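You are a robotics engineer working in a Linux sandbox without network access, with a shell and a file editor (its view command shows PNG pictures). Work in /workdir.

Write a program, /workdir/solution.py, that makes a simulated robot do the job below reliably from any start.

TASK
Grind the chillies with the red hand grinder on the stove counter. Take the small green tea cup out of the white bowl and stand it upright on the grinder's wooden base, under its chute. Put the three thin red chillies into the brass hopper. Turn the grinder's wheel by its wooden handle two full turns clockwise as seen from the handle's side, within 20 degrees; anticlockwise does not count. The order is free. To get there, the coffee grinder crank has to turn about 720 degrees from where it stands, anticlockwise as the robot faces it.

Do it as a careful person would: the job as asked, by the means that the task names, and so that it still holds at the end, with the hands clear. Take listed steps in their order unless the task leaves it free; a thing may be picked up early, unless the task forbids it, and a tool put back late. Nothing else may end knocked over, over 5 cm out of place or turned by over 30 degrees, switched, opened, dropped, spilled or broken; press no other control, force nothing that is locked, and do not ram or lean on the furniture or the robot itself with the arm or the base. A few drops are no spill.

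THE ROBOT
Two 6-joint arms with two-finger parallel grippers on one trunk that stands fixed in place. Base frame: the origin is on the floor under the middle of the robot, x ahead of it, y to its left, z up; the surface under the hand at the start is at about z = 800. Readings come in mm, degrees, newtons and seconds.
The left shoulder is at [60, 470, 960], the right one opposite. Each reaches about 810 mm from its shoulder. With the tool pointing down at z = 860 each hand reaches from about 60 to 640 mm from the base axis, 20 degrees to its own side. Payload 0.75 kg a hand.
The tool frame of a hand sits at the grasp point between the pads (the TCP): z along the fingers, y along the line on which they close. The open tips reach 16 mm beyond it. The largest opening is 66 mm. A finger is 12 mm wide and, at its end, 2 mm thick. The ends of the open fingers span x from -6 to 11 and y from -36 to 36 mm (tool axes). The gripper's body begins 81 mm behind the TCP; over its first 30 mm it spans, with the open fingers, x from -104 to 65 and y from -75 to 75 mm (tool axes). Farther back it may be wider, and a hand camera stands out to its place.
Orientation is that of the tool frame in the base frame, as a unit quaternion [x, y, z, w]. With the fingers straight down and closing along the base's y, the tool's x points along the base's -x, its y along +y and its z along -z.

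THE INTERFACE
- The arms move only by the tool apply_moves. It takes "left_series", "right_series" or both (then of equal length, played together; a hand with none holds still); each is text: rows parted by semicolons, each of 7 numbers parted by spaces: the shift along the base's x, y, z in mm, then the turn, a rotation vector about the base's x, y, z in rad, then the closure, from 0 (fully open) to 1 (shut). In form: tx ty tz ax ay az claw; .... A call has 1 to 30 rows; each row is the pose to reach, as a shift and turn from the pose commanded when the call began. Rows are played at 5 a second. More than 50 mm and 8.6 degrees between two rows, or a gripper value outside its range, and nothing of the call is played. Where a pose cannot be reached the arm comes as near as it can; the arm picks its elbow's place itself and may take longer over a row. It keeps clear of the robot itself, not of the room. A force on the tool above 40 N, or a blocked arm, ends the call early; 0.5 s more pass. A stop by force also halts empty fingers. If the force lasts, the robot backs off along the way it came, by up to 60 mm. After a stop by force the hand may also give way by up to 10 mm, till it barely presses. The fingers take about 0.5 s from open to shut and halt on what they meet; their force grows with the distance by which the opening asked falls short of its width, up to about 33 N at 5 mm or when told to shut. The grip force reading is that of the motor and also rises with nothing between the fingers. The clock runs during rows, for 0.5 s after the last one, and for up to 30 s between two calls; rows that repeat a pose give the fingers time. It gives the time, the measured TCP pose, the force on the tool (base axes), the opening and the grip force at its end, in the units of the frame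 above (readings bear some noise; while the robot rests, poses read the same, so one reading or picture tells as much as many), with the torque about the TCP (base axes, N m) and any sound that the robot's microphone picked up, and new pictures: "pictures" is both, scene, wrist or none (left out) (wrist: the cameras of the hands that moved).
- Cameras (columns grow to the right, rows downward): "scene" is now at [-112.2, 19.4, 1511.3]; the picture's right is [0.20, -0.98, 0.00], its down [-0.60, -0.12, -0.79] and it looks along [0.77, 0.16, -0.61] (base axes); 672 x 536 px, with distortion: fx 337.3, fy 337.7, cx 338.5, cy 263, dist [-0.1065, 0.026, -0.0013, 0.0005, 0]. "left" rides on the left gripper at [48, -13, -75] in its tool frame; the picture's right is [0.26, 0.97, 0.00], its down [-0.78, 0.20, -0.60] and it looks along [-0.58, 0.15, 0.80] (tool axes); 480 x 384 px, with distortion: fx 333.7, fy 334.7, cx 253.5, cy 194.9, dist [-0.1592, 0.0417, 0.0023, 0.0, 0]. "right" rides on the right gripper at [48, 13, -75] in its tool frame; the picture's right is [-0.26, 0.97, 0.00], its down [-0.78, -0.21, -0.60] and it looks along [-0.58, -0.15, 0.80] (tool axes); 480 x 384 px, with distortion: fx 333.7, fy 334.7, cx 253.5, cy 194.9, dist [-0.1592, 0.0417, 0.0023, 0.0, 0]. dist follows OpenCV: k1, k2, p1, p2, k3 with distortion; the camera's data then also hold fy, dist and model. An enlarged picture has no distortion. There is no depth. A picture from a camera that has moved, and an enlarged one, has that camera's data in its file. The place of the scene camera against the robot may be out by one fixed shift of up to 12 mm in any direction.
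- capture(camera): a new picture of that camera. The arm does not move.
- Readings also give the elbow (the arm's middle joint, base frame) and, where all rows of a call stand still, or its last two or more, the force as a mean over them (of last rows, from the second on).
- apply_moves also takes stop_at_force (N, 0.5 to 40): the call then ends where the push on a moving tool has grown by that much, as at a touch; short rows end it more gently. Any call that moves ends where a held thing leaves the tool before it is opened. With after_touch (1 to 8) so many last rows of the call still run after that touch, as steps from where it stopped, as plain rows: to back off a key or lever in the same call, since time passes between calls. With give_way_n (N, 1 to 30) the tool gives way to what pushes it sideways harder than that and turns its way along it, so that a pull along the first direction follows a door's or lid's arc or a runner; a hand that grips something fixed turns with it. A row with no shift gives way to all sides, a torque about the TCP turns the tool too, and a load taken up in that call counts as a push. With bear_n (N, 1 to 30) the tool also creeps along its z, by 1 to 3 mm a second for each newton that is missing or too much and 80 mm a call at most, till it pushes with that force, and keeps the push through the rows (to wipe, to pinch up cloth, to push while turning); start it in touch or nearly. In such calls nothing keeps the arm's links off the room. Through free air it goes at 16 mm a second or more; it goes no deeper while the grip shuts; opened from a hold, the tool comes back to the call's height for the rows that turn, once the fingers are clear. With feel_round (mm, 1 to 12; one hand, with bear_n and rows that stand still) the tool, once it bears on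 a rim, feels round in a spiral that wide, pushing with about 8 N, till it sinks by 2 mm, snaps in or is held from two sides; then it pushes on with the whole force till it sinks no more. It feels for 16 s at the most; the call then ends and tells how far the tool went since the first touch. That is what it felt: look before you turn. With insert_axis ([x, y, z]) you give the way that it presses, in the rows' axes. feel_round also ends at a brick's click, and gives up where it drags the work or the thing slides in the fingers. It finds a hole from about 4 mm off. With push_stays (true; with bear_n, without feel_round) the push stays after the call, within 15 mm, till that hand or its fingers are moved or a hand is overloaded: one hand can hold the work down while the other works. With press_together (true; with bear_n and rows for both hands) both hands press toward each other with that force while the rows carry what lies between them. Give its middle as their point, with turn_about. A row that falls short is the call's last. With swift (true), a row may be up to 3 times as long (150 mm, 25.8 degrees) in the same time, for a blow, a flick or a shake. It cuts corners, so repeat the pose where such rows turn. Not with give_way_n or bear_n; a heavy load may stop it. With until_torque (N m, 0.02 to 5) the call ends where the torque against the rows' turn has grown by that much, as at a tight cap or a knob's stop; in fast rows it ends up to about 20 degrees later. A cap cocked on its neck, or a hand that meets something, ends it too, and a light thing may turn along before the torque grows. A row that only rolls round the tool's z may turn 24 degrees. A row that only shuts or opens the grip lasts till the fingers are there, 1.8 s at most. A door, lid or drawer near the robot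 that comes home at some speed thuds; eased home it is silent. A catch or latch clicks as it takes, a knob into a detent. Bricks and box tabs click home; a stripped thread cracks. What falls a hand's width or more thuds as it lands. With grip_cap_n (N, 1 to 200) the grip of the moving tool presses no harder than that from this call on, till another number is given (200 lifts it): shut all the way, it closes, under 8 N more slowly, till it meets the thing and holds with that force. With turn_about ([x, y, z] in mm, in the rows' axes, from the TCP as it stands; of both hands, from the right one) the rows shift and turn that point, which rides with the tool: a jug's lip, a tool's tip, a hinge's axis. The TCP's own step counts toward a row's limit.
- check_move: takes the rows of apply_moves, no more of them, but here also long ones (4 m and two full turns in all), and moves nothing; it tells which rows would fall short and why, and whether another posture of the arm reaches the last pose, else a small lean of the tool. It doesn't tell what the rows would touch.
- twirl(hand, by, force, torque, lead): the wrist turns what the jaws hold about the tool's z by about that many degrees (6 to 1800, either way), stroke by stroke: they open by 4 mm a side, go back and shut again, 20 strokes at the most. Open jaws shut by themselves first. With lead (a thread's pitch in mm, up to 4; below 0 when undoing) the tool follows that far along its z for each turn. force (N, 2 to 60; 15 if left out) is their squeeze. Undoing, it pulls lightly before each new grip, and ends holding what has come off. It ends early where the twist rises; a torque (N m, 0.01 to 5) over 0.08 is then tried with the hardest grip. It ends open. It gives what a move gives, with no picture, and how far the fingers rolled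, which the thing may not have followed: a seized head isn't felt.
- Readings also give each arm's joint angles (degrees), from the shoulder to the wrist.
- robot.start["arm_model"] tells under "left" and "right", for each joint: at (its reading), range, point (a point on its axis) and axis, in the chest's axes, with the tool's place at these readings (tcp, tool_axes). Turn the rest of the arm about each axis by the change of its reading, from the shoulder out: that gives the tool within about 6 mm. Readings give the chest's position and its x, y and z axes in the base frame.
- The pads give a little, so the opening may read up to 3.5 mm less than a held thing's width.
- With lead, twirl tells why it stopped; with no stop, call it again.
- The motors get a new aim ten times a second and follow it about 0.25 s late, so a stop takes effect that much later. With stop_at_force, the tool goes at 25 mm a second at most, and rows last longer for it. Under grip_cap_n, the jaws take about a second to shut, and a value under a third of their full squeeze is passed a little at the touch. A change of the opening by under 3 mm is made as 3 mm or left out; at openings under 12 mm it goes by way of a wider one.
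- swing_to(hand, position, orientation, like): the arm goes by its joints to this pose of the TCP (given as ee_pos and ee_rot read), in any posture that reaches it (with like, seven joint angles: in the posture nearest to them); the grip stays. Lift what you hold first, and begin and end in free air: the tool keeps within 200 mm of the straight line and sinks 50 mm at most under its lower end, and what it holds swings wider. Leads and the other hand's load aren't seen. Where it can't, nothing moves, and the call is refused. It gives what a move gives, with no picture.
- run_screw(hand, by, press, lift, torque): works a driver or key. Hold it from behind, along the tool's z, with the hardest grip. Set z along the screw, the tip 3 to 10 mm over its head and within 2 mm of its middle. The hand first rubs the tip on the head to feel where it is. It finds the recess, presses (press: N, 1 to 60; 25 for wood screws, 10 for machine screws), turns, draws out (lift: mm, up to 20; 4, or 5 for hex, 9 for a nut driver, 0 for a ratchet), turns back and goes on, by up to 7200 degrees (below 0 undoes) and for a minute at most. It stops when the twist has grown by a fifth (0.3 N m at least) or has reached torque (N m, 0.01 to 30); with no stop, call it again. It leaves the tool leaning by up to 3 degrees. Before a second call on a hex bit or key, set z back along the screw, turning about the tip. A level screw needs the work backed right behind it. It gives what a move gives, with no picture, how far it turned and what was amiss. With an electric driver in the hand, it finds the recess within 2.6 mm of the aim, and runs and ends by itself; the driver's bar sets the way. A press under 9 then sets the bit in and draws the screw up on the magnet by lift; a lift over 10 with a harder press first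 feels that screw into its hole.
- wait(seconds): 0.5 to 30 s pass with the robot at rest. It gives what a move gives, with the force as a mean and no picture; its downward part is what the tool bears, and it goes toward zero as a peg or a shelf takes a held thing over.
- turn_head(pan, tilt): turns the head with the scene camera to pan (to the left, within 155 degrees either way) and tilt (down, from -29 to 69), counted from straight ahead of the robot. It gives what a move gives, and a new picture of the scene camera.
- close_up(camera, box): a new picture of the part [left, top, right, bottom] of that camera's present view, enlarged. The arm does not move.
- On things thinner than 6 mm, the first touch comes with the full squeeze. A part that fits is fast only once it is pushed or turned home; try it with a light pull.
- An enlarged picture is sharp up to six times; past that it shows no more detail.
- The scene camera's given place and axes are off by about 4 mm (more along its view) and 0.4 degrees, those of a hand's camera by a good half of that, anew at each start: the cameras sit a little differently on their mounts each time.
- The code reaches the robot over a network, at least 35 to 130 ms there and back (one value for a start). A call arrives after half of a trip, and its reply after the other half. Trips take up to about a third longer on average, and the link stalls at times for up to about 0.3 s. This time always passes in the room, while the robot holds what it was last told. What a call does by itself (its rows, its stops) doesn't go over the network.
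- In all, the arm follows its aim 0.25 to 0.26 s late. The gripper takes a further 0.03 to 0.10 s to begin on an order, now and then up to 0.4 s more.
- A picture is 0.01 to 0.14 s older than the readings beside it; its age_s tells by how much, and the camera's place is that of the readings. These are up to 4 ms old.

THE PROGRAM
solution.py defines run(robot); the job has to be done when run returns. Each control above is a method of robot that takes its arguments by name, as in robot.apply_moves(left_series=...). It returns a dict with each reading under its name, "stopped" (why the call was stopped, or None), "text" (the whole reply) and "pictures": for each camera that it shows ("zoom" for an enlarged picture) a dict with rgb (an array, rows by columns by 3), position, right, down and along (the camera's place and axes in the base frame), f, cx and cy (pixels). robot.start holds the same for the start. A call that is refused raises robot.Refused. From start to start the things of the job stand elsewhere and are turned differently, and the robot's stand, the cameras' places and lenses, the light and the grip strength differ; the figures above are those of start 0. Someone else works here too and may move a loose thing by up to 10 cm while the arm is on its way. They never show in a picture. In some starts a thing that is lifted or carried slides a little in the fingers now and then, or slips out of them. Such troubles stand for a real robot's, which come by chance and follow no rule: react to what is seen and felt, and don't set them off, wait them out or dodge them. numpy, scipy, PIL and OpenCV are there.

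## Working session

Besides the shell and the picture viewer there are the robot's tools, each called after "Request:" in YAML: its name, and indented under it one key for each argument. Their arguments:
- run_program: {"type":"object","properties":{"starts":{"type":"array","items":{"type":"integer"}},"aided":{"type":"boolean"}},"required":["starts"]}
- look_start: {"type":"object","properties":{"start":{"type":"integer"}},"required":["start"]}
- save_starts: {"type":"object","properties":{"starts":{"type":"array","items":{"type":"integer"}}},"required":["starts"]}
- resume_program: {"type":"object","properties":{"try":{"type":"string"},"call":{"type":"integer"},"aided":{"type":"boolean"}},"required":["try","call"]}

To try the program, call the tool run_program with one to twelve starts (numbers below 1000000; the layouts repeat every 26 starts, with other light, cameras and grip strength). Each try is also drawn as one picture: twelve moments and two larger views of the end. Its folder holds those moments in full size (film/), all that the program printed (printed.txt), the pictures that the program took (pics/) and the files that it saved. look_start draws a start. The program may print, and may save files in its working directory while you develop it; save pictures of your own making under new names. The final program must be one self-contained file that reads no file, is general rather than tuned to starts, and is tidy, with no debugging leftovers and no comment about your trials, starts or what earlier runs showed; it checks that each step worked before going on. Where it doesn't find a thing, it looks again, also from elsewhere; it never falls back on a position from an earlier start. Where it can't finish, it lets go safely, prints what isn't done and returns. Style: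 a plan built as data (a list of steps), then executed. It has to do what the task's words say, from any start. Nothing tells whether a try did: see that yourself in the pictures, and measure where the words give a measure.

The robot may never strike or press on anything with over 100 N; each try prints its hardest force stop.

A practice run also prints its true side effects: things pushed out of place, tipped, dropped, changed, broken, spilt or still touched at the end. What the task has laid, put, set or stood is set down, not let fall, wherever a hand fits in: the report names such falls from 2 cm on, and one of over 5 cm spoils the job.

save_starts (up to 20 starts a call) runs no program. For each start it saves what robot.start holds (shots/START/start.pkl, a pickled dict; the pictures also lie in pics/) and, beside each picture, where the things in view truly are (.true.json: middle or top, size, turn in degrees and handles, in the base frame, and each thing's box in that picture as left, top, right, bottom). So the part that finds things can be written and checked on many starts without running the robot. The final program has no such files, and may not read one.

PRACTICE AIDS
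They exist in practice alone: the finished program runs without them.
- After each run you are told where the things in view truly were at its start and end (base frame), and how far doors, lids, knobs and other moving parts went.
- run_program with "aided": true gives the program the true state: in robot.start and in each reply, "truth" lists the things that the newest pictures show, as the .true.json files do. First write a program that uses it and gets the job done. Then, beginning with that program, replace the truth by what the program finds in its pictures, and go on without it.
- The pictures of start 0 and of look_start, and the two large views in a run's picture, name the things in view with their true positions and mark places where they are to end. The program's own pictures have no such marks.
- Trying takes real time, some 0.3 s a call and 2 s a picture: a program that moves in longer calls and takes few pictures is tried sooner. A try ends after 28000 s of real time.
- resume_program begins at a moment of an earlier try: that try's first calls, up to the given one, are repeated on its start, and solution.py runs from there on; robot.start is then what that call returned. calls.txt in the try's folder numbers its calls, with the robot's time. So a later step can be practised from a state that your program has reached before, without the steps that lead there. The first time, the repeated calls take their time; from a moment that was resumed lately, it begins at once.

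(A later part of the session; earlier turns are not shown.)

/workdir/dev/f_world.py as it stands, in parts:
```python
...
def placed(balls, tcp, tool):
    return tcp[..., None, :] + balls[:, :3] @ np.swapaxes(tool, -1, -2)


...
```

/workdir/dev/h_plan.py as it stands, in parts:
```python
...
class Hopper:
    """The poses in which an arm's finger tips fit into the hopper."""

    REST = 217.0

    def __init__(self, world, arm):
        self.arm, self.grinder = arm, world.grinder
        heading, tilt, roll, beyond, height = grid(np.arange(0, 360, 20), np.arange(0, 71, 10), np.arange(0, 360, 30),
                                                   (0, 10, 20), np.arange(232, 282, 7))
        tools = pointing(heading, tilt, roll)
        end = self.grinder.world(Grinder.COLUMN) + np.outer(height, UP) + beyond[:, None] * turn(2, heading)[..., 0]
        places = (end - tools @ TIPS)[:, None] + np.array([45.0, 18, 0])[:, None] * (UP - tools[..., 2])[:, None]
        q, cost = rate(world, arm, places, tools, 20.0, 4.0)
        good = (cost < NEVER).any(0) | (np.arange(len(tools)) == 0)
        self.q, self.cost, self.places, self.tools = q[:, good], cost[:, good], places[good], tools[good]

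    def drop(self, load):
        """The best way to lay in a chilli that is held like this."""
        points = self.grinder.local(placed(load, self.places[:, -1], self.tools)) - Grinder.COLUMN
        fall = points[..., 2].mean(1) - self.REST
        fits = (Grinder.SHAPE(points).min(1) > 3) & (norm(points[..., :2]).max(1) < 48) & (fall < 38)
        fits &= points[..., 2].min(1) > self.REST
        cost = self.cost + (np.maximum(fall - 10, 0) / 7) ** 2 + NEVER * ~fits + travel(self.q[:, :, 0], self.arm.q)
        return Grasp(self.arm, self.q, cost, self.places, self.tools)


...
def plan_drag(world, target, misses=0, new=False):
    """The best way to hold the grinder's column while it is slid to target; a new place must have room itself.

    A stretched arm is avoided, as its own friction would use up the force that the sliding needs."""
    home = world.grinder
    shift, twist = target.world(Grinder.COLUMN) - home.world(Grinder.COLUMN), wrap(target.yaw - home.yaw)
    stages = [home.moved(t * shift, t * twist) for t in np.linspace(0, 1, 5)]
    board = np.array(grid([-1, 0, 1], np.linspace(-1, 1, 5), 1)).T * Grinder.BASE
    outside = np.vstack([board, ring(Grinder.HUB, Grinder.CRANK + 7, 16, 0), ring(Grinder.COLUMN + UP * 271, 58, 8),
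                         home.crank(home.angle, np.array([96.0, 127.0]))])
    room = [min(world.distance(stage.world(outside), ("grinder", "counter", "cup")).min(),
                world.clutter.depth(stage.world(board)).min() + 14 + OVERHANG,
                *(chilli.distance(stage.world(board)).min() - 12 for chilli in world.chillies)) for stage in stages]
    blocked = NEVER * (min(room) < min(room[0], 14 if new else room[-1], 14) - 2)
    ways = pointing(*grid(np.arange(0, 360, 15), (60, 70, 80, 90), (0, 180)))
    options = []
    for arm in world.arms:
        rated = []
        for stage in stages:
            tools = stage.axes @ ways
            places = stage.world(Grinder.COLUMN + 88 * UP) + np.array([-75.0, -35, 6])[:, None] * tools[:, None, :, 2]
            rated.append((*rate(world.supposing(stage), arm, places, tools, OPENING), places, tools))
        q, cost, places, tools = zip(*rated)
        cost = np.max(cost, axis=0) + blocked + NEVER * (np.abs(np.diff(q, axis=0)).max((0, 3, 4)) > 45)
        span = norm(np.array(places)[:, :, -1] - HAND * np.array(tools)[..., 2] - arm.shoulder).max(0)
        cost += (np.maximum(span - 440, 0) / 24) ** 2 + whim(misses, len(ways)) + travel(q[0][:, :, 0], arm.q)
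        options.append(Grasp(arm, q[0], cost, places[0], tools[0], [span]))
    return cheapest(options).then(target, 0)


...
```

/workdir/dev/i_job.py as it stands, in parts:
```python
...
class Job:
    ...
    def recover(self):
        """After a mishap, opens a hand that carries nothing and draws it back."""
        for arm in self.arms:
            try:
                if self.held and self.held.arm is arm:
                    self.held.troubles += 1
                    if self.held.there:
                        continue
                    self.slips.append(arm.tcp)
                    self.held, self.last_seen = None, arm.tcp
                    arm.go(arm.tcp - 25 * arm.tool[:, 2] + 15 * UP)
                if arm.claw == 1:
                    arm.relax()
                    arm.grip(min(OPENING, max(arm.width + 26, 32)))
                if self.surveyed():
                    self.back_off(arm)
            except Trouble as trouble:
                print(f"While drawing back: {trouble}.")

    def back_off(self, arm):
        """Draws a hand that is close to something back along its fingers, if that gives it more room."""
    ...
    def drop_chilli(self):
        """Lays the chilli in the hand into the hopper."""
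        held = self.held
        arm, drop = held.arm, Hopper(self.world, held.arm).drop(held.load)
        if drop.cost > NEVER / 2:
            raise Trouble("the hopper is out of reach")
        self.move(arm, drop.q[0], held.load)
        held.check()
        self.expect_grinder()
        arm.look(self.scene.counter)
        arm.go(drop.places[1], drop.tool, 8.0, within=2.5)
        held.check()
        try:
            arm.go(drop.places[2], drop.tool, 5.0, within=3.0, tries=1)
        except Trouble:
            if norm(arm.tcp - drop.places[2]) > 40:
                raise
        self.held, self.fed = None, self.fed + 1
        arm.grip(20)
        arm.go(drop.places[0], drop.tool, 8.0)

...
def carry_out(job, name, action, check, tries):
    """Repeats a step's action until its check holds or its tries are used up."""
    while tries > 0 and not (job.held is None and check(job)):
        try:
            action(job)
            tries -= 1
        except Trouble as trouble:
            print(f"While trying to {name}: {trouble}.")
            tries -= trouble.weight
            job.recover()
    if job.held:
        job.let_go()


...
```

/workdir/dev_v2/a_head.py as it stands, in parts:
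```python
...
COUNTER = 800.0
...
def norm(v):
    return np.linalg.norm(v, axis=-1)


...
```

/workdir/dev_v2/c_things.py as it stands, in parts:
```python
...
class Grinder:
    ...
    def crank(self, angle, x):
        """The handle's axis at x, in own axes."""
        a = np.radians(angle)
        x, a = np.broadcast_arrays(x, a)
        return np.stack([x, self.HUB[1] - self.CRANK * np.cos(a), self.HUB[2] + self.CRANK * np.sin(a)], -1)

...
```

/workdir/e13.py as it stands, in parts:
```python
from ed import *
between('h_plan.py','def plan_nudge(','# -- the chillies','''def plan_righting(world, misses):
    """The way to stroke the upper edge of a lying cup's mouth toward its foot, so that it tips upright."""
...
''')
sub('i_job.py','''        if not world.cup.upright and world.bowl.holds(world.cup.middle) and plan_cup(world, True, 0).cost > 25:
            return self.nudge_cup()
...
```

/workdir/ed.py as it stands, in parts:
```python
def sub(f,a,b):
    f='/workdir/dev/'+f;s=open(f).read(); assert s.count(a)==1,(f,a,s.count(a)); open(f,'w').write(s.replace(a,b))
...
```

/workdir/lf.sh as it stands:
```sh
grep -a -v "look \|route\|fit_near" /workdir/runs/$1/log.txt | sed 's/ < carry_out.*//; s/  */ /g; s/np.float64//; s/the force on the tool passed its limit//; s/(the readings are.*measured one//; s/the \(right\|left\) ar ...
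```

```bash
cd /workdir && sed -n 297p dev/f_world.py; grep -a -h TROUBLE runs/01[1-5]_*/log.txt runs/02*/log.txt | sed 's/^ *[0-9]* *[0-9]* TROUBLE //; s/the force on the tool passed its limit//; s/(the readings are.*measured one//; s/the \(right\|left\) arm was stopped: stopped in row [0-9]* ([a-z]* hand)//; s/< carry_out.*//; s/; the commanded pose is now the measured one//' | cut -c1-130 | sort | uniq -c | sort -rn | head -40
```

```text
            tcp = tcps[0] + t * (tcps[1] - tcps[0]) + size * chance.normal((0, 0, 0.3 * above), (90, 90, 60), (count, 3))
     29 the fingers did not close on the cup < take_cup < stand_cup 
     17 no hand can take the chilli to the hopper < plan_chilli < take_chilli < feed_chilli < run < run
     14 it is nowhere to be seen < search < take_chilli < feed_chilli < run < run < <module>
     11 the chilli does not lie as expected < take_chilli < feed_chilli 
     10 the fingers did not close on the chilli < take_chilli < feed_chilli 
      5 the cup is no longer there < take_cup < stand_cup 
      4 the cup has been moved < take_cup < stand_cup 
      4 the chilli does not lie as expected < find_again < take_chilli < feed_chilli 
      3 there is no free way for the right arm < route < move < leave_cup < stand_cup 
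      3 there is no free way for the left arm < route < move < park < reach < stroke
      3 the fingers hold nothing < check < take_chilli < feed_chilli < run < run < <module>
      3 :  at 40 N  < play < follow < move < look_at < read_wheel
      3 :  at 40 N  < play < follow < go < touch_down < take_chilli < feed_chilli
      3 :  at 40 N  < play < follow < go < drag_grinder < put_back 
      3 :  at 40 N  < play < follow < go < drag_grinder < prepare
      2 the chilli was partly hidden < take_chilli < feed_chilli < run < run < <module> < _run_code
      2 : the held thing left the tool < play < follow < go < take_cup < stand_cup 
      2 :  at 40 N  < play < settle < go < touch_down < take_chilli
      2 :  at 40 N  < play < grip < take_chilli < feed_chilli 
      2 :  at 40 N  < play < follow < go < leave_cup < stand_cup 
      1 there is no free way for the left arm < route < move < leave_cup < stand_cup < run
      1 the wheel's handle is not to be seen < read_wheel < turn_wheel < run < run < <module>
      1 the wheel's handle is not to be seen < find_handle 
      1 the left arm does not reach that far < line < go < touch_counter < take_chilli < feed_chilli < run
      1 the left arm does not reach that far < line < go < drop_chilli < feed_chilli < run < run
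      1 the left arm cannot move so: row 7 steps farther than a row can; nothing moved < play < follow < move < reach < stroke
      1 the grinder has been moved < stroke < turn_wheel < run < run < <module>
      1 the grinder has been moved < expect_grinder < reach < drag_grinder < put_back 
      1 the grinder has been moved < expect_grinder < leave_cup < stand_cup 
      1 the fingers did not close on the handle < stroke < turn_wheel < run < run < <module>
      1 the cup is no longer there < take_cup < stand_cup < run < run < <module> < _run_code
      1 the cup has been moved < take_cup < stand_cup < run < run < <module> < _run_code
      1 the chilli has been moved < take_chilli < feed_chilli < run < run < <module> < _run_code
      1 : the held thing left the tool < play < settle < go < drop_chilli < leave_chilli
      1 : the held thing left the tool < play < follow < move < leave_cup < stand_cup 
      1 : the held thing left the tool < play < follow < go < take_chilli < feed_chilli 
      1 : the held thing left the tool < play < follow < go < drop_chilli < feed_chilli < run
      1 :  at 48 N  < play < settle < go < touch_down < take_chilli
      1 :  at 42 N  < play < settle < go < touch_down < take_chilli
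      1 :  at 40 N  < play < settle < go < take_chilli < feed_chilli
```

```bash
cd /workdir && for r in runs/02*; do echo -n "$r: "; grep -a "settle at" $r/log.txt | sed 's/  */ /g; s/\[ /[/g' | awk '{z=$7; gsub(/\]/,"",z); if (z>1020 && z<1090) printf "%s ", z}'; echo; done
```

```text
runs/020_start29: 1069. 1078.1 1043.2 1069. 1046.8 1037. 
runs/020_start30: 1074.7 1076. 1069. 1027.8 
runs/020_start31: 1087.8 1056. 1063. 1087.9 1054.3 1046.4 1047.9 
runs/020_start34: 1069. 1069. 1059.8 
runs/020_start37: 1069. 1069. 1065.2 1023.6 
runs/020_start38: 1063. 1087.8 1056. 1069. 1038.2 
runs/020_start58: 1087.8 1056. 1087.8 1056. 1073.9 1040.3 1047.5 1034.5 1041.2 
runs/021_start39: 1069. 1069. 1087.8 1056. 1039.3 
runs/021_start40: 1087.8 1056. 1087.8 1056. 1070. 1046.2 1035.2 
runs/021_start41: 1085.1 1050.2 1069. 1065.2 1042.4 1046.4 
runs/021_start42: 1085.1 1050.2 1078.1 1043.2 1078.1 1043.2 
runs/021_start43: 1080.8 1049. 1073.9 1040.3 1063. 1047.7 
runs/021_start48: 1087.8 1056. 1063. 1070. 1026.9 
runs/021_start51: 1069. 1069. 1087.8 1056. 1046.4 1047.9 
runs/021_start84: 1063. 1073.9 1040.3 1087.8 1056. 1046.4 1041.5 
```

```bash
cd /workdir && python3 - <<'E'
exec(open('ed.py').read())
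sub('f_world.py','''            tcp = tcps[0] + t * (tcps[1] - tcps[0]) + size * chance.normal((0, 0, 0.3 * above), (90, 90, 60), (count, 3))
''','''            detour = size * chance.normal((0, 0, 0.3 * above), (90, 90, 60), (count, 3))
            tcp = tcps[0] + t * (tcps[1] - tcps[0]) + detour
''')
sub('i_job.py','''            if norm(arm.tcp - drop.places[2]) > 40:
                raise
''','''            fall = placed(held.load, arm.tcp, arm.tool)[:, 2].mean() - COUNTER - Hopper.REST
            if norm(arm.tcp - drop.places[2]) > 40 or (held.there and fall > Hopper.FALL):
                raise
''')
sub('h_plan.py','''    REST = 217.0
''','''    REST, FALL = 217.0, 38.0
''')
sub('h_plan.py','(fall < 38)','(fall < self.FALL)')
sub('h_plan.py','home.crank(home.angle, np','home.crank(home.angle or 0.0, np')
sub('i_job.py','''        except Trouble as trouble:
            print(f"While trying to {name}: {trouble}.")
            tries -= trouble.weight
''','''        except (Trouble, ValueError, cv2.error) as trouble:
            print(f"While trying to {name}: {trouble}.")
            tries -= getattr(trouble, "weight", 1)
''')
sub('i_job.py','''    """Repeats a step's action until its check holds or its tries are used up."""''','''    """Repeats a step's action until its check holds or its tries are used up; a fit that breaks down costs a try."""''')
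E
sh mk.sh; awk 'length>120 {print FILENAME": "FNR": "length}' dev/[a-z]_*.py
```

```text
(no output)
```

Request:
run_program:
  starts: [104,105,106,111,113,114,122,123,124,127,128,109]

```text
start 104: the program ran to its end; ended at 588 s after 236 calls; force stops 0; side effects: chilli was let fall 2 cm into its place; picture: runs/022_start104/film.png
truly, at the start (base frame, mm): tea cup middle [635.0, -86.0, 837.0], turned -90.0 degrees; coffee grinder chute top [518.0, 111.0, 818.0], turned -2.0 degrees; chilli middle [376.0, -113.0, 805.0], turned -116.0 degrees; coffee grinder middle [520.0, 163.0, 936.0], turned -2.0 degrees; chilli middle [383.0, 240.0, 805.0], turned -110.0 degrees; chilli middle [376.0, -177.0, 805.0], turned -12.0 degrees; coffee grinder crank middle [580.0, 178.0, 962.0], turned to 0.1 degrees (shut 0.0, open 360.0); hob right zone button middle [600.0, 490.0, 860.0], slid to -0.0 (shut 0.0, open 2.0); annatto oil bottle middle [660.0, -485.0, 918.0], turned -90.0 degrees; hob plus button middle [600.0, 620.0, 860.0], slid to -0.0 (shut 0.0, open 2.0)
truly, at the end (base frame, mm): tea cup middle [511.0, 109.0, 841.0], turned -81.0 degrees; coffee grinder chute top [499.0, 112.0, 818.0], turned -11.0 degrees; coffee grinder middle [509.0, 163.0, 936.0], turned -11.0 degrees; coffee grinder crank middle [570.0, 169.0, 962.0], turned to -718.7 degrees (shut 0.0, open 360.0); hob right zone button middle [600.0, 490.0, 860.0], slid to -0.0 (shut 0.0, open 2.0)
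truly, parts that move: coffee grinder crank turns from 0 (shut) to 360 (open) degrees: 0.1 at the start, -719 to 0.5 on the way, -718.7 at the end; hob right zone button slides from 0 (shut) to 2 (open) mm: -0 at the start, -0 to -0 on the way, -0 at the end; hob plus button slides from 0 (shut) to 2 (open) mm: -0 at the start, -0 to -0 on the way, -0 at the end; hob power button slides from 0 (shut) to 2 (open) mm: -0 at the start, -0 to -0 on the way, -0 at the end; kettle switch turns from 0 (shut) to 14 (open) degrees: 0 at the start, 0 to 0 on the way, 0 at the end; kettle lid turns from 0 (shut) to 82 (open) degrees: -0 at the start, -0 to -0 on the way, -0 at the end
Done: put the chillies into the hopper.
Done: stand the cup under the chute.
Done: turn the wheel twice.
Done: put the grinder back.
Done: draw the hands back.

start 105: the program did not end by itself; ended at 38 s after 24 calls; force stops 0; side effects: none; picture: runs/022_start105/film.png
truly, at the start (base frame, mm): tea cup middle [635.0, -86.0, 837.0], turned -90.0 degrees; coffee grinder chute top [432.0, 66.0, 818.0], turned 36.0 degrees; chilli middle [502.0, -129.0, 805.0], turned 94.0 degrees; coffee grinder middle [402.0, 109.0, 936.0], turned 36.0 degrees; chilli middle [513.0, 365.0, 805.0], turned -75.0 degrees; chilli middle [469.0, -277.0, 805.0], turned 136.0 degrees; coffee grinder crank middle [440.0, 157.0, 962.0], turned to 0.1 degrees (shut 0.0, open 360.0); hob right zone button middle [600.0, 490.0, 860.0], slid to -0.0 (shut 0.0, open 2.0); annatto oil bottle middle [660.0, -485.0, 918.0], turned -90.0 degrees; hob plus button middle [600.0, 620.0, 860.0], slid to -0.0 (shut 0.0, open 2.0)
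truly, at the end (base frame, mm): tea cup middle [635.0, -86.0, 837.0], turned -90.0 degrees; coffee grinder chute top [432.0, 66.0, 818.0], turned 36.0 degrees; chilli middle [502.0, -129.0, 805.0], turned 94.0 degrees; coffee grinder middle [402.0, 109.0, 936.0], turned 36.0 degrees; chilli middle [513.0, 365.0, 805.0], turned -75.0 degrees; chilli middle [469.0, -277.0, 805.0], turned 136.0 degrees; coffee grinder crank middle [440.0, 157.0, 962.0], turned to 0.1 degrees (shut 0.0, open 360.0); stock powder jar lid middle [690.0, 208.0, 1015.0], turned -90.0 degrees; stock powder jar middle [690.0, 208.0, 912.0], turned -90.0 degrees; cooking wine bottle middle [830.0, 215.0, 923.0], turned -90.0 degrees; serving bowl middle [635.0, -86.0, 836.0], turned -90.0 degrees; frying pan middle [786.0, 353.0, 906.0], turned -104.0 degrees; annatto oil bottle middle [660.0, -485.0, 918.0], turned -90.0 degrees
truly, parts that move: coffee grinder crank turns from 0 (shut) to 360 (open) degrees: 0.1 at the start, 0.1 to 0.1 on the way, 0.1 at the end; hob right zone button slides from 0 (shut) to 2 (open) mm: -0 at the start, -0 to -0 on the way, -0 at the end; hob plus button slides from 0 (shut) to 2 (open) mm: -0 at the start, -0 to -0 on the way, -0 at the end; hob power button slides from 0 (shut) to 2 (open) mm: -0 at the start, -0 to -0 on the way, -0 at the end

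start 106: the program ran to its end; ended at 530 s after 232 calls; force stops 0; side effects: none; picture: runs/022_start106/film.png
truly, at the start (base frame, mm): tea cup middle [635.0, -86.0, 837.0], turned -90.0 degrees; coffee grinder chute top [455.0, 99.0, 818.0], turned -90.0 degrees; chilli middle [430.0, -198.0, 805.0], turned 66.0 degrees; coffee grinder middle [507.0, 99.0, 936.0], turned -90.0 degrees; chilli middle [332.0, 215.0, 805.0], turned -175.0 degrees; chilli middle [468.0, -124.0, 805.0], turned 128.0 degrees; coffee grinder crank middle [524.0, 40.0, 962.0], turned to 0.1 degrees (shut 0.0, open 360.0); hob right zone button middle [600.0, 490.0, 860.0], slid to -0.0 (shut 0.0, open 2.0); annatto oil bottle middle [660.0, -485.0, 918.0], turned -90.0 degrees
truly, at the end (base frame, mm): tea cup middle [454.0, 96.0, 841.0], turned -85.0 degrees; coffee grinder chute top [454.0, 98.0, 818.0], turned -91.0 degrees; chilli middle [535.0, 96.0, 1024.0], turned 123.0 degrees; coffee grinder middle [506.0, 97.0, 936.0], turned -91.0 degrees; chilli middle [538.0, 97.0, 1017.0], turned 160.0 degrees; coffee grinder crank middle [522.0, 38.0, 961.0], turned to -716.1 degrees (shut 0.0, open 360.0); annatto oil bottle middle [660.0, -485.0, 918.0], turned -90.0 degrees
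truly, parts that move: coffee grinder crank turns from 0 (shut) to 360 (open) degrees: 0.1 at the start, -716.1 to 0.1 on the way, -716.1 at the end; hob right zone button slides from 0 (shut) to 2 (open) mm: -0 at the start, -0 to -0 on the way, -0 at the end; hob plus button slides from 0 (shut) to 2 (open) mm: -0 at the start, -0 to -0 on the way, -0 at the end; kettle lid turns from 0 (shut) to 82 (open) degrees: -0 at the start, -0 to -0 on the way, -0 at the end
Done: put the chillies into the hopper.
Done: stand the cup under the chute.
Done: turn the wheel twice.
Done: put the grinder back.
Done: draw the hands back.

start 111: the program ran to its end; ended at 509 s after 214 calls; force stops 0; side effects: none; picture: runs/022_start111/film.png
truly, at the start (base frame, mm): tea cup middle [635.0, -186.0, 837.0], turned -90.0 degrees; coffee grinder chute top [400.0, -26.0, 818.0], turned -149.0 degrees; chilli middle [493.0, -314.0, 805.0], turned 155.0 degrees; coffee grinder middle [427.0, -70.0, 936.0], turned -149.0 degrees; chilli middle [441.0, 103.0, 805.0], turned -145.0 degrees; chilli middle [511.0, -254.0, 805.0], turned -170.0 degrees; coffee grinder crank middle [384.0, -116.0, 962.0], turned to 0.1 degrees (shut 0.0, open 360.0); hob plus button middle [600.0, 520.0, 860.0], slid to -0.0 (shut 0.0, open 2.0); hob right zone button middle [600.0, 390.0, 860.0], slid to -0.0 (shut 0.0, open 2.0); hob power button middle [600.0, 590.0, 860.0], slid to -0.0 (shut 0.0, open 2.0)
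truly, at the end (base frame, mm): tea cup middle [400.0, -25.0, 841.0], turned -48.0 degrees; coffee grinder chute top [400.0, -26.0, 818.0], turned -149.0 degrees; coffee grinder middle [426.0, -70.0, 936.0], turned -149.0 degrees; chilli middle [452.0, -93.0, 1024.0], turned 110.0 degrees; coffee grinder crank middle [384.0, -116.0, 962.0], turned to -719.1 degrees (shut 0.0, open 360.0); hob plus button middle [600.0, 520.0, 860.0], slid to -0.0 (shut 0.0, open 2.0); hob right zone button middle [600.0, 390.0, 860.0], slid to -0.0 (shut 0.0, open 2.0); hob power button middle [600.0, 590.0, 860.0], slid to -0.0 (shut 0.0, open 2.0)
truly, parts that move: coffee grinder crank turns from 0 (shut) to 360 (open) degrees: 0.1 at the start, -719.1 to 0.1 on the way, -719.1 at the end; hob plus button slides from 0 (shut) to 2 (open) mm: -0 at the start, -0 to -0 on the way, -0 at the end; hob right zone button slides from 0 (shut) to 2 (open) mm: -0 at the start, -0 to -0 on the way, -0 at the end; hob power button slides from 0 (shut) to 2 (open) mm: -0 at the start, -0 to -0 on the way, -0 at the end
While trying to put the chillies into the hopper: the chilli does not lie as expected.
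Done: put the chillies into the hopper.
Done: stand the cup under the chute.
Done: turn the wheel twice.
Done: put the grinder back.
Done: draw the hands back.

start 113: the program ran to its end; ended at 480 s after 200 calls; force stops 0; side effects: none; picture: runs/022_start113/film.png
truly, at the start (base frame, mm): tea cup middle [735.0, -186.0, 837.0], turned -90.0 degrees; chilli middle [559.0, -291.0, 805.0], turned -75.0 degrees; coffee grinder middle [485.0, -59.0, 936.0], turned 180.0 degrees; chilli middle [638.0, 198.0, 805.0], turned -4.0 degrees; chilli middle [584.0, -362.0, 805.0], turned -129.0 degrees; coffee grinder crank middle [426.0, -76.0, 962.0], turned to 0.1 degrees (shut 0.0, open 360.0)
truly, at the end (base frame, mm): tea cup middle [485.0, -6.0, 841.0], turned -55.0 degrees; coffee grinder chute top [485.0, -7.0, 818.0], turned 180.0 degrees; coffee grinder middle [485.0, -59.0, 936.0], turned 180.0 degrees; chilli middle [509.0, -110.0, 1034.0], turned 160.0 degrees; coffee grinder crank middle [425.0, -76.0, 962.0], turned to -718.3 degrees (shut 0.0, open 360.0)
truly, parts that move: coffee grinder crank turns from 0 (shut) to 360 (open) degrees: 0.1 at the start, -718.3 to 0.1 on the way, -718.3 at the end; hob right zone button slides from 0 (shut) to 2 (open) mm: -0 at the start, -0 to -0 on the way, -0 at the end; hob plus button slides from 0 (shut) to 2 (open) mm: -0 at the start, -0 to -0 on the way, -0 at the end
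Done: put the chillies into the hopper.
Done: stand the cup under the chute.
Done: turn the wheel twice.
Done: put the grinder back.
Done: draw the hands back.

start 114: the program ran to its end; ended at 504 s after 239 calls; force stops 0; side effects: chilli was let fall 3 cm into its place; picture: runs/022_start114/film.png
truly, at the start (base frame, mm): tea cup middle [685.0, -136.0, 837.0], turned -90.0 degrees; coffee grinder chute top [468.0, 30.0, 818.0], turned -90.0 degrees; chilli middle [541.0, -311.0, 805.0], turned 178.0 degrees; coffee grinder middle [520.0, 30.0, 936.0], turned -90.0 degrees; chilli middle [512.0, 208.0, 805.0], turned -141.0 degrees; chilli middle [483.0, -69.0, 805.0], turned -159.0 degrees; coffee grinder crank middle [537.0, -29.0, 962.0], turned to 0.1 degrees (shut 0.0, open 360.0)
truly, at the end (base frame, mm): tea cup middle [472.0, 33.0, 841.0], turned -112.0 degrees; coffee grinder chute top [468.0, 30.0, 818.0], turned -90.0 degrees; coffee grinder middle [520.0, 30.0, 936.0], turned -90.0 degrees; chilli middle [563.0, 10.0, 1032.0], turned 152.0 degrees; chilli middle [576.0, 15.0, 1034.0], turned 155.0 degrees; coffee grinder crank middle [537.0, -30.0, 961.0], turned to -716.9 degrees (shut 0.0, open 360.0)
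truly, parts that move: coffee grinder crank turns from 0 (shut) to 360 (open) degrees: 0.1 at the start, -716.9 to 0.6 on the way, -716.9 at the end; hob right zone button slides from 0 (shut) to 2 (open) mm: -0 at the start, -0 to -0 on the way, -0 at the end; hob plus button slides from 0 (shut) to 2 (open) mm: -0 at the start, -0 to -0 on the way, -0 at the end; hob power button slides from 0 (shut) to 2 (open) mm: -0 at the start, -0 to -0 on the way, -0 at the end; hob minus button slides from 0 (shut) to 2 (open) mm: -0 at the start, -0 to -0 on the way, -0 at the end
While trying to stand the cup under the chute: the grinder has been moved.
Done: put the chillies into the hopper.
Done: stand the cup under the chute.
Done: turn the wheel twice.
Done: put the grinder back.
Done: draw the hands back.

start 122: the program ran to its end; ended at 580 s after 256 calls; force stops 0; side effects: none; picture: runs/022_start122/film.png
truly, at the start (base frame, mm): tea cup middle [635.0, -86.0, 837.0], turned -90.0 degrees; coffee grinder chute top [408.0, -18.0, 818.0], turned -23.0 degrees; chilli middle [408.0, -283.0, 805.0], turned -165.0 degrees; coffee grinder middle [428.0, 29.0, 936.0], turned -23.0 degrees; chilli middle [506.0, 209.0, 805.0], turned 47.0 degrees; chilli middle [343.0, -218.0, 805.0], turned -46.0 degrees; coffee grinder crank middle [490.0, 22.0, 962.0], turned to 0.1 degrees (shut 0.0, open 360.0); hob right zone button middle [600.0, 490.0, 860.0], slid to -0.0 (shut 0.0, open 2.0); annatto oil bottle middle [660.0, -485.0, 918.0], turned -90.0 degrees; hob plus button middle [600.0, 620.0, 860.0], slid to -0.0 (shut 0.0, open 2.0)
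truly, at the end (base frame, mm): tea cup middle [396.0, -32.0, 841.0], turned -84.0 degrees; coffee grinder chute top [398.0, -23.0, 818.0], turned -26.0 degrees; chilli middle [436.0, 52.0, 1017.0], turned -132.0 degrees; coffee grinder middle [421.0, 24.0, 936.0], turned -26.0 degrees; chilli middle [434.0, 51.0, 1024.0], turned 160.0 degrees; coffee grinder crank middle [482.0, 14.0, 962.0], turned to -720.1 degrees (shut 0.0, open 360.0); hob right zone button middle [600.0, 490.0, 860.0], slid to -0.0 (shut 0.0, open 2.0); hob plus button middle [600.0, 620.0, 860.0], slid to -0.0 (shut 0.0, open 2.0); annatto oil bottle middle [660.0, -485.0, 918.0], turned -90.0 degrees
truly, parts that move: coffee grinder crank turns from 0 (shut) to 360 (open) degrees: 0.1 at the start, -720.4 to 0.3 on the way, -720.1 at the end; hob right zone button slides from 0 (shut) to 2 (open) mm: -0 at the start, -0 to -0 on the way, -0 at the end; hob plus button slides from 0 (shut) to 2 (open) mm: -0 at the start, -0 to -0 on the way, -0 at the end; hob power button slides from 0 (shut) to 2 (open) mm: -0 at the start, -0 to -0 on the way, -0 at the end
Done: put the chillies into the hopper.
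Done: stand the cup under the chute.
Done: turn the wheel twice.
Done: put the grinder back.
Done: draw the hands back.

start 123: the program ran to its end; ended at 612 s after 242 calls; force stops 0; side effects: none; picture: runs/022_start123/film.png
truly, at the start (base frame, mm): tea cup middle [635.0, -86.0, 837.0], turned -90.0 degrees; coffee grinder chute top [468.0, 113.0, 818.0], turned 33.0 degrees; chilli middle [445.0, -209.0, 805.0], turned -72.0 degrees; coffee grinder middle [440.0, 157.0, 936.0], turned 33.0 degrees; chilli middle [528.0, 339.0, 805.0], turned 150.0 degrees; chilli middle [496.0, -37.0, 805.0], turned -62.0 degrees; coffee grinder crank middle [481.0, 203.0, 962.0], turned to 0.1 degrees (shut 0.0, open 360.0); hob right zone button middle [600.0, 490.0, 860.0], slid to -0.0 (shut 0.0, open 2.0); annatto oil bottle middle [660.0, -485.0, 918.0], turned -90.0 degrees; hob plus button middle [600.0, 620.0, 860.0], slid to -0.0 (shut 0.0, open 2.0)
truly, at the end (base frame, mm): tea cup middle [470.0, 110.0, 841.0], turned -84.0 degrees; coffee grinder chute top [468.0, 113.0, 818.0], turned 33.0 degrees; chilli middle [417.0, 179.0, 1020.0], turned 143.0 degrees; coffee grinder middle [440.0, 157.0, 936.0], turned 33.0 degrees; chilli middle [432.0, 186.0, 1024.0], turned 107.0 degrees; chilli middle [425.0, 187.0, 1017.0], turned 17.0 degrees; coffee grinder crank middle [481.0, 203.0, 961.0], turned to -716.2 degrees (shut 0.0, open 360.0); annatto oil bottle middle [660.0, -485.0, 918.0], turned -90.0 degrees
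truly, parts that move: coffee grinder crank turns from 0 (shut) to 360 (open) degrees: 0.1 at the start, -716.2 to 0.4 on the way, -716.2 at the end; hob right zone button slides from 0 (shut) to 2 (open) mm: -0 at the start, -0 to -0 on the way, -0 at the end; hob plus button slides from 0 (shut) to 2 (open) mm: -0 at the start, -0 to -0 on the way, -0 at the end; kettle lid turns from 0 (shut) to 82 (open) degrees: -0 at the start, -0 to -0 on the way, -0 at the end
Done: put the chillies into the hopper.
Done: stand the cup under the chute.
Done: turn the wheel twice.
Done: put the grinder back.
Done: draw the hands back.

start 124: the program did not end by itself; ended at 54 s after 31 calls; force stops 0; side effects: none; picture: runs/022_start124/film.png
truly, at the start (base frame, mm): coffee grinder chute top [120.0, 818.0, 818.0], turned 0.0 degrees; chilli middle [403.0, 799.0, 805.0], turned -52.0 degrees; coffee grinder middle [120.0, 870.0, 936.0], turned 0.0 degrees; chilli middle [3.0, 780.0, 805.0], turned 135.0 degrees; chilli middle [227.0, 882.0, 805.0], turned 86.0 degrees; coffee grinder crank middle [179.0, 887.0, 962.0], turned to 0.1 degrees (shut 0.0, open 360.0); stock powder jar lid middle [-8.0, 1090.0, 1015.0], turned 0.0 degrees; stock powder jar middle [-8.0, 1090.0, 912.0], turned 0.0 degrees
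truly, at the end (base frame, mm): tea cup middle [286.0, 1035.0, 837.0], turned 0.0 degrees; coffee grinder chute top [120.0, 818.0, 818.0], turned 0.0 degrees; chilli middle [403.0, 799.0, 805.0], turned -52.0 degrees; coffee grinder middle [120.0, 870.0, 936.0], turned 0.0 degrees; chilli middle [3.0, 780.0, 805.0], turned 135.0 degrees; chilli middle [227.0, 882.0, 805.0], turned 86.0 degrees; coffee grinder crank middle [179.0, 887.0, 962.0], turned to 0.1 degrees (shut 0.0, open 360.0); serving bowl middle [286.0, 1035.0, 836.0], turned 0.0 degrees; pan lid middle [486.0, 1065.0, 856.0], turned 0.0 degrees; brown plate middle [486.0, 1065.0, 817.0], turned 0.0 degrees; stock powder jar middle [-8.0, 1090.0, 912.0], turned 0.0 degrees; stock powder jar lid middle [-8.0, 1090.0, 1015.0], turned 0.0 degrees; annatto oil bottle middle [685.0, 1060.0, 918.0], turned 0.0 degrees; utensil holder middle [492.0, 1285.0, 905.0], turned 0.0 degrees; turner middle [457.0, 1311.0, 950.0], turned -90.0 degrees; lid rack middle [260.0, 1320.0, 894.0], turned 0.0 degrees
truly, parts that move: coffee grinder crank turns from 0 (shut) to 360 (open) degrees: 0.1 at the start, 0.1 to 0.1 on the way, 0.1 at the end; hob right zone button slides from 0 (shut) to 2 (open) mm: -0 at the start, -0 to -0 on the way, -0 at the end; hob plus button slides from 0 (shut) to 2 (open) mm: -0 at the start, -0 to -0 on the way, -0 at the end

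start 127: the program did not end by itself; ended at 8 s after 10 calls; force stops 0; side effects: none; picture: runs/022_start127/film.png
truly, at the start (base frame, mm): tea cup middle [585.0, -136.0, 837.0], turned -90.0 degrees; coffee grinder chute top [349.0, 57.0, 818.0], turned -12.0 degrees; chilli middle [318.0, -270.0, 805.0], turned -9.0 degrees; coffee grinder middle [359.0, 108.0, 936.0], turned -12.0 degrees; chilli middle [501.0, 188.0, 805.0], turned -31.0 degrees; chilli middle [372.0, -107.0, 805.0], turned -98.0 degrees; coffee grinder crank middle [421.0, 112.0, 962.0], turned to 0.1 degrees (shut 0.0, open 360.0); hob right zone button middle [550.0, 440.0, 860.0], slid to -0.0 (shut 0.0, open 2.0); hob plus button middle [550.0, 570.0, 860.0], slid to -0.0 (shut 0.0, open 2.0); annatto oil bottle middle [610.0, -535.0, 918.0], turned -90.0 degrees; hob power button middle [550.0, 640.0, 860.0], slid to -0.0 (shut 0.0, open 2.0)
truly, at the end (base frame, mm): tea cup middle [585.0, -136.0, 837.0], turned -90.0 degrees; coffee grinder chute top [349.0, 57.0, 818.0], turned -12.0 degrees; chilli middle [318.0, -270.0, 805.0], turned -9.0 degrees; coffee grinder middle [359.0, 108.0, 936.0], turned -12.0 degrees; chilli middle [501.0, 188.0, 805.0], turned -31.0 degrees; chilli middle [372.0, -107.0, 805.0], turned -98.0 degrees; coffee grinder crank middle [421.0, 112.0, 962.0], turned to 0.1 degrees (shut 0.0, open 360.0); hob right zone button middle [550.0, 440.0, 860.0], slid to -0.0 (shut 0.0, open 2.0); hob plus button middle [550.0, 570.0, 860.0], slid to -0.0 (shut 0.0, open 2.0); annatto oil bottle middle [610.0, -535.0, 918.0], turned -90.0 degrees; hob power button middle [550.0, 640.0, 860.0], slid to -0.0 (shut 0.0, open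 2.0)
truly, parts that move: coffee grinder crank turns from 0 (shut) to 360 (open) degrees: 0.1 at the start, 0.1 to 0.1 on the way, 0.1 at the end; hob right zone button slides from 0 (shut) to 2 (open) mm: -0 at the start, -0 to -0 on the way, -0 at the end; hob plus button slides from 0 (shut) to 2 (open) mm: -0 at the start, -0 to -0 on the way, -0 at the end; hob power button slides from 0 (shut) to 2 (open) mm: -0 at the start, -0 to -0 on the way, -0 at the end

start 128: the program ran to its end; ended at 522 s after 232 calls; force stops 0; side effects: none; picture: runs/022_start128/film.png
truly, at the start (base frame, mm): tea cup middle [685.0, -236.0, 837.0], turned -90.0 degrees; coffee grinder chute top [431.0, -25.0, 818.0], turned -154.0 degrees; chilli middle [445.0, -342.0, 805.0], turned -161.0 degrees; coffee grinder middle [454.0, -72.0, 936.0], turned -154.0 degrees; chilli middle [431.0, 110.0, 805.0], turned -117.0 degrees; chilli middle [470.0, -292.0, 805.0], turned -17.0 degrees; coffee grinder crank middle [408.0, -113.0, 962.0], turned to 0.1 degrees (shut 0.0, open 360.0)
truly, at the end (base frame, mm): tea cup middle [434.0, -23.0, 841.0], turned -38.0 degrees; coffee grinder chute top [431.0, -25.0, 818.0], turned -154.0 degrees; chilli middle [474.0, -104.0, 1018.0], turned -138.0 degrees; coffee grinder middle [454.0, -72.0, 936.0], turned -154.0 degrees; chilli middle [469.0, -92.0, 1025.0], turned 169.0 degrees; coffee grinder crank middle [408.0, -113.0, 961.0], turned to -715.9 degrees (shut 0.0, open 360.0)
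truly, parts that move: coffee grinder crank turns from 0 (shut) to 360 (open) degrees: 0.1 at the start, -715.9 to 0.1 on the way, -715.9 at the end; hob right zone button slides from 0 (shut) to 2 (open) mm: -0 at the start, -0 to -0 on the way, -0 at the end; hob plus button slides from 0 (shut) to 2 (open) mm: -0 at the start, -0 to -0 on the way, -0 at the end; hob power button slides from 0 (shut) to 2 (open) mm: -0 at the start, -0 to -0 on the way, -0 at the end; hob minus button slides from 0 (shut) to 2 (open) mm: -0 at the start, -0 to -0 on the way, -0 at the end
While trying to stand the cup under the chute: the left arm was stopped: stopped in row 6 (left hand): the held thing left the tool; the commanded pose is now the measured one.
Done: put the chillies into the hopper.
Done: stand the cup under the chute.
Done: turn the wheel twice.
Done: put the grinder back.
Done: draw the hands back.

start 109: the program ran to its end; ended at 672 s after 285 calls; force stops 0; side effects: none; picture: runs/022_start109/film.png
truly, at the start (base frame, mm): tea cup middle [635.0, -186.0, 837.0], turned -90.0 degrees; coffee grinder chute top [387.0, -41.0, 818.0], turned -30.0 degrees; chilli middle [481.0, -355.0, 805.0], turned 155.0 degrees; coffee grinder middle [413.0, 4.0, 936.0], turned -30.0 degrees; chilli middle [552.0, 175.0, 805.0], turned 43.0 degrees; chilli middle [374.0, -263.0, 805.0], turned 128.0 degrees; coffee grinder crank middle [473.0, -11.0, 962.0], turned to 0.1 degrees (shut 0.0, open 360.0); hob plus button middle [600.0, 520.0, 860.0], slid to -0.0 (shut 0.0, open 2.0); hob right zone button middle [600.0, 390.0, 860.0], slid to -0.0 (shut 0.0, open 2.0); hob power button middle [600.0, 590.0, 860.0], slid to -0.0 (shut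 0.0, open 2.0)
truly, at the end (base frame, mm): tea cup middle [374.0, -47.0, 841.0], turned -159.0 degrees; chilli middle [418.0, 27.0, 1018.0], turned -121.0 degrees; coffee grinder middle [402.0, -1.0, 936.0], turned -31.0 degrees; chilli middle [426.0, 23.0, 1017.0], turned -124.0 degrees; coffee grinder crank middle [462.0, -17.0, 962.0], turned to -718.7 degrees (shut 0.0, open 360.0); hob plus button middle [600.0, 520.0, 860.0], slid to -0.0 (shut 0.0, open 2.0); hob right zone button middle [600.0, 390.0, 860.0], slid to -0.0 (shut 0.0, open 2.0); hob power button middle [600.0, 590.0, 860.0], slid to -0.0 (shut 0.0, open 2.0)
truly, parts that move: coffee grinder crank turns from 0 (shut) to 360 (open) degrees: 0.1 at the start, -718.8 to 1.4 on the way, -718.7 at the end; hob plus button slides from 0 (shut) to 2 (open) mm: -0 at the start, -0 to -0 on the way, -0 at the end; hob right zone button slides from 0 (shut) to 2 (open) mm: -0 at the start, -0 to -0 on the way, -0 at the end; hob power button slides from 0 (shut) to 2 (open) mm: -0 at the start, -0 to -0 on the way, -0 at the end; kettle lid turns from 0 (shut) to 82 (open) degrees: -0 at the start, -0 to -0 on the way, -0 at the end
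Done: put the chillies into the hopper.
Done: stand the cup under the chute.
Done: turn the wheel twice.
Done: put the grinder back.
Done: draw the hands back.
```

```bash
cd /workdir; for s in 105 124 127; do echo == $s; ls -la --time-style=full-iso runs/022_start$s | awk '{print $5,$7,$9}' | cut -c1-60 | tr '\n' ';'; echo; tail -n 5 runs/022_start$s/printed.txt; tail -n 4 runs/022_start$s/log.txt | sed 's/  */ /g' | cut -c1-170; tail -n 2 runs/022_start$s/calls.txt; done; nproc; free -m; cat /sys/fs/cgroup/memory.max /sys/fs/cgroup/memory.peak /sys/fs/cgroup/memory.events 2>/dev/null; dmesg 2>/dev/null | tail -5
```

```text
== 105
  ;4096 11:26:57.546323939 .;4096 11:25:43.622321238 ..;450 00:00:00.000000000 calls.txt;4096 11:26:57.370323933 film;1269525 00:00:00.000000000 film.png;997 11:26:34.822323109 log.txt;4096 11:26:32.615686753 pics;0 11:24:33.111360956 printed.txt;126563 11:24:32.768859706 solution.py;
 22 33 look left sightings 4 err [ 5.4 10.2 2.7 0.6 0.3 0.1 -0.5 0.4 -0.4] nudge [ 0. 0.1 -0. ] 
 22 33 route 1 
 24 38 look left sightings 5 err [ 5.2 10.1 2.6 0.6 0.3 0.1 -0.5 0.4 -0.4] nudge [-0. -0.1 -0. ] (6s)
 24 38 read_wheel True -4.574395507574081 (87s)
23 37.9 s apply_moves
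24 38.0 s capture
== 124
  ;4096 11:26:44.618323467 .;4096 11:25:43.622321238 ..;600 00:00:00.000000000 calls.txt;4096 11:26:44.438323460 film;1411626 00:00:00.000000000 film.png;903 11:26:26.654322810 log.txt;4096 11:26:16.785885196 pics;0 11:24:00.038317452 printed.txt;126563 11:23:59.745793554 solution.py;
 27 42 look left sightings 3 err [ -4.4 -13.3 -2.6 0.7 -0.2 -0.2 -2.2 0.5 2. ] nudge [-0.1 0. 0.3] 
 27 42 route 4 
 30 52 look left sightings 4 err [ -5.1 -12.1 -2.1 0.9 -0.4 0.3 -2.3 0.3 2.5] nudge [ 0. -0.5 0.1] 
 31 52 find_cup True [ 280.8 1020.5 814. ] (13s)
30 52.6 s capture
31 53.7 s close_up
== 127
  ;4096 11:26:50.582323685 .;4096 11:25:43.622321238 ..;171 00:00:00.000000000 calls.txt;4096 11:26:50.506323682 film;1117034 00:00:00.000000000 film.png;309 11:26:34.006323079 log.txt;4096 11:26:23.012547685 pics;0 11:25:43.982321251 printed.txt;126563 11:25:43.634728942 solution.py;
 10 1 find_cup True [ 576.5 -135.9 814. ] (22s)
 10 1 find_chillies ['[ 364.6 -106.3] -97 True', '[ 310.8 -269.5] -9 True'] 
 10 1 survey [351.3 108.8 800. ] -11.5 angle 1.0495800226926804 lift -5.2 jars [[625, 159, 1027], [704, -607, 1045], [615, -545, 1045]] bowl [ 573.8 -135. 800. ] (42s)
9 3.1 s close_up
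10 7.7 s close_up
2
               total        used        free      shared  buff/cache   available
Mem:            3984         340        3535          13         336        3644
Swap:              0           0           0
```

```bash
cd /workdir && cat dev/load.py; cat t28.py
```

```text
import sys,time,pickle,json,glob,os
for _f in sorted(glob.glob('/workdir/dev/[a-z]_*.py')): exec(compile(open(_f).read(),_f,'exec'))
np.set_printoptions(precision=1,suppress=True,linewidth=200)
def shot(s):
    d=pickle.load(open(f'/workdir/shots/{s}/start.pkl','rb'))
    return d,json.load(open(f'/workdir/shots/{s}/pics/000_scene.true.json'))['things']
def draw(v,pts,col=(0,255,0),k=2,im=None):
    if im is None: im=cv2.resize(v.rgb[:,:,::-1],None,fx=k,fy=k,interpolation=cv2.INTER_CUBIC)
    for u in v.project(pts): cv2.circle(im,tuple(int(a) for a in ((u+.5)*k-.5)*16),20,col,-1,cv2.LINE_AA,4)
    return im
class FA(Arm):
    def __init__(s,h,st,q=None):
        Kinematics.__init__(s,h,st);s.q=np.delete(np.array(st[h+'_joint angles']),2) if q is None else q;s.width=66
def synth(s):
    st,T=shot(s);tg=[x for x in T if x['name']=='coffee grinder'][0]
    cup=np.array([x for x in T if x['name']=='tea cup'][0]['centre'][:2]+[800.]) if s!=20 else np.array([286,1035,800.])
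    A=turn(2,90 if s==20 else 0);g=Grinder(*tg['centre'][:2],tg["yaw"],0.0)
    C=Clutter.__new__(Clutter);C.corner=np.round(g.origin[:2])-620;C.inward=A[:2,0];C.edge=(cup+A@[-357,0,0])[:2]
    p=(level_grid(C.corner+2,(310,310),4)-cup)@A
    C.build(((p[...,0]>-75)&(p[...,1]>405))|(norm(p[...,:2]-(30,-200))<114),p[...,0]>9e9)
    arms=[FA('right',st),FA('left',st,np.array([0,-19.3,90.8,0,108.9,0]))]
    W=World(g,C,arms);W.bowl=Bowl(cup);W.cup=Cup(cup+14*UP);W.jars=[cup+A@[55,294,227],cup+A@[25,-399,245]]
    W.chillies=[Chilli(x['centre'],turn(2,x['yaw'])[:,0]) for x in T if x['name']=='chilli']
    return W
import os;os.environ['OMP_NUM_THREADS']='1';os.environ['OPENBLAS_NUM_THREADS']='1'
exec(open('dev/load.py').read())
def show(p,t):
    o=p.onward
    print('  %s %.0f'%(p.arm.hand,p.cost),[int(v) for v in p.way],np.int32(100*p.tool[:,2]),o and (o.foot,o.axis),'%.0fs'%(time.time()-t),flush=True)
for s in map(int,sys.argv[1:]):
    W=synth(s);W.chillies=[];print(s,W.cup.foot,end='')
    t=time.time();show(plan_cup(W,True,0),t)
```

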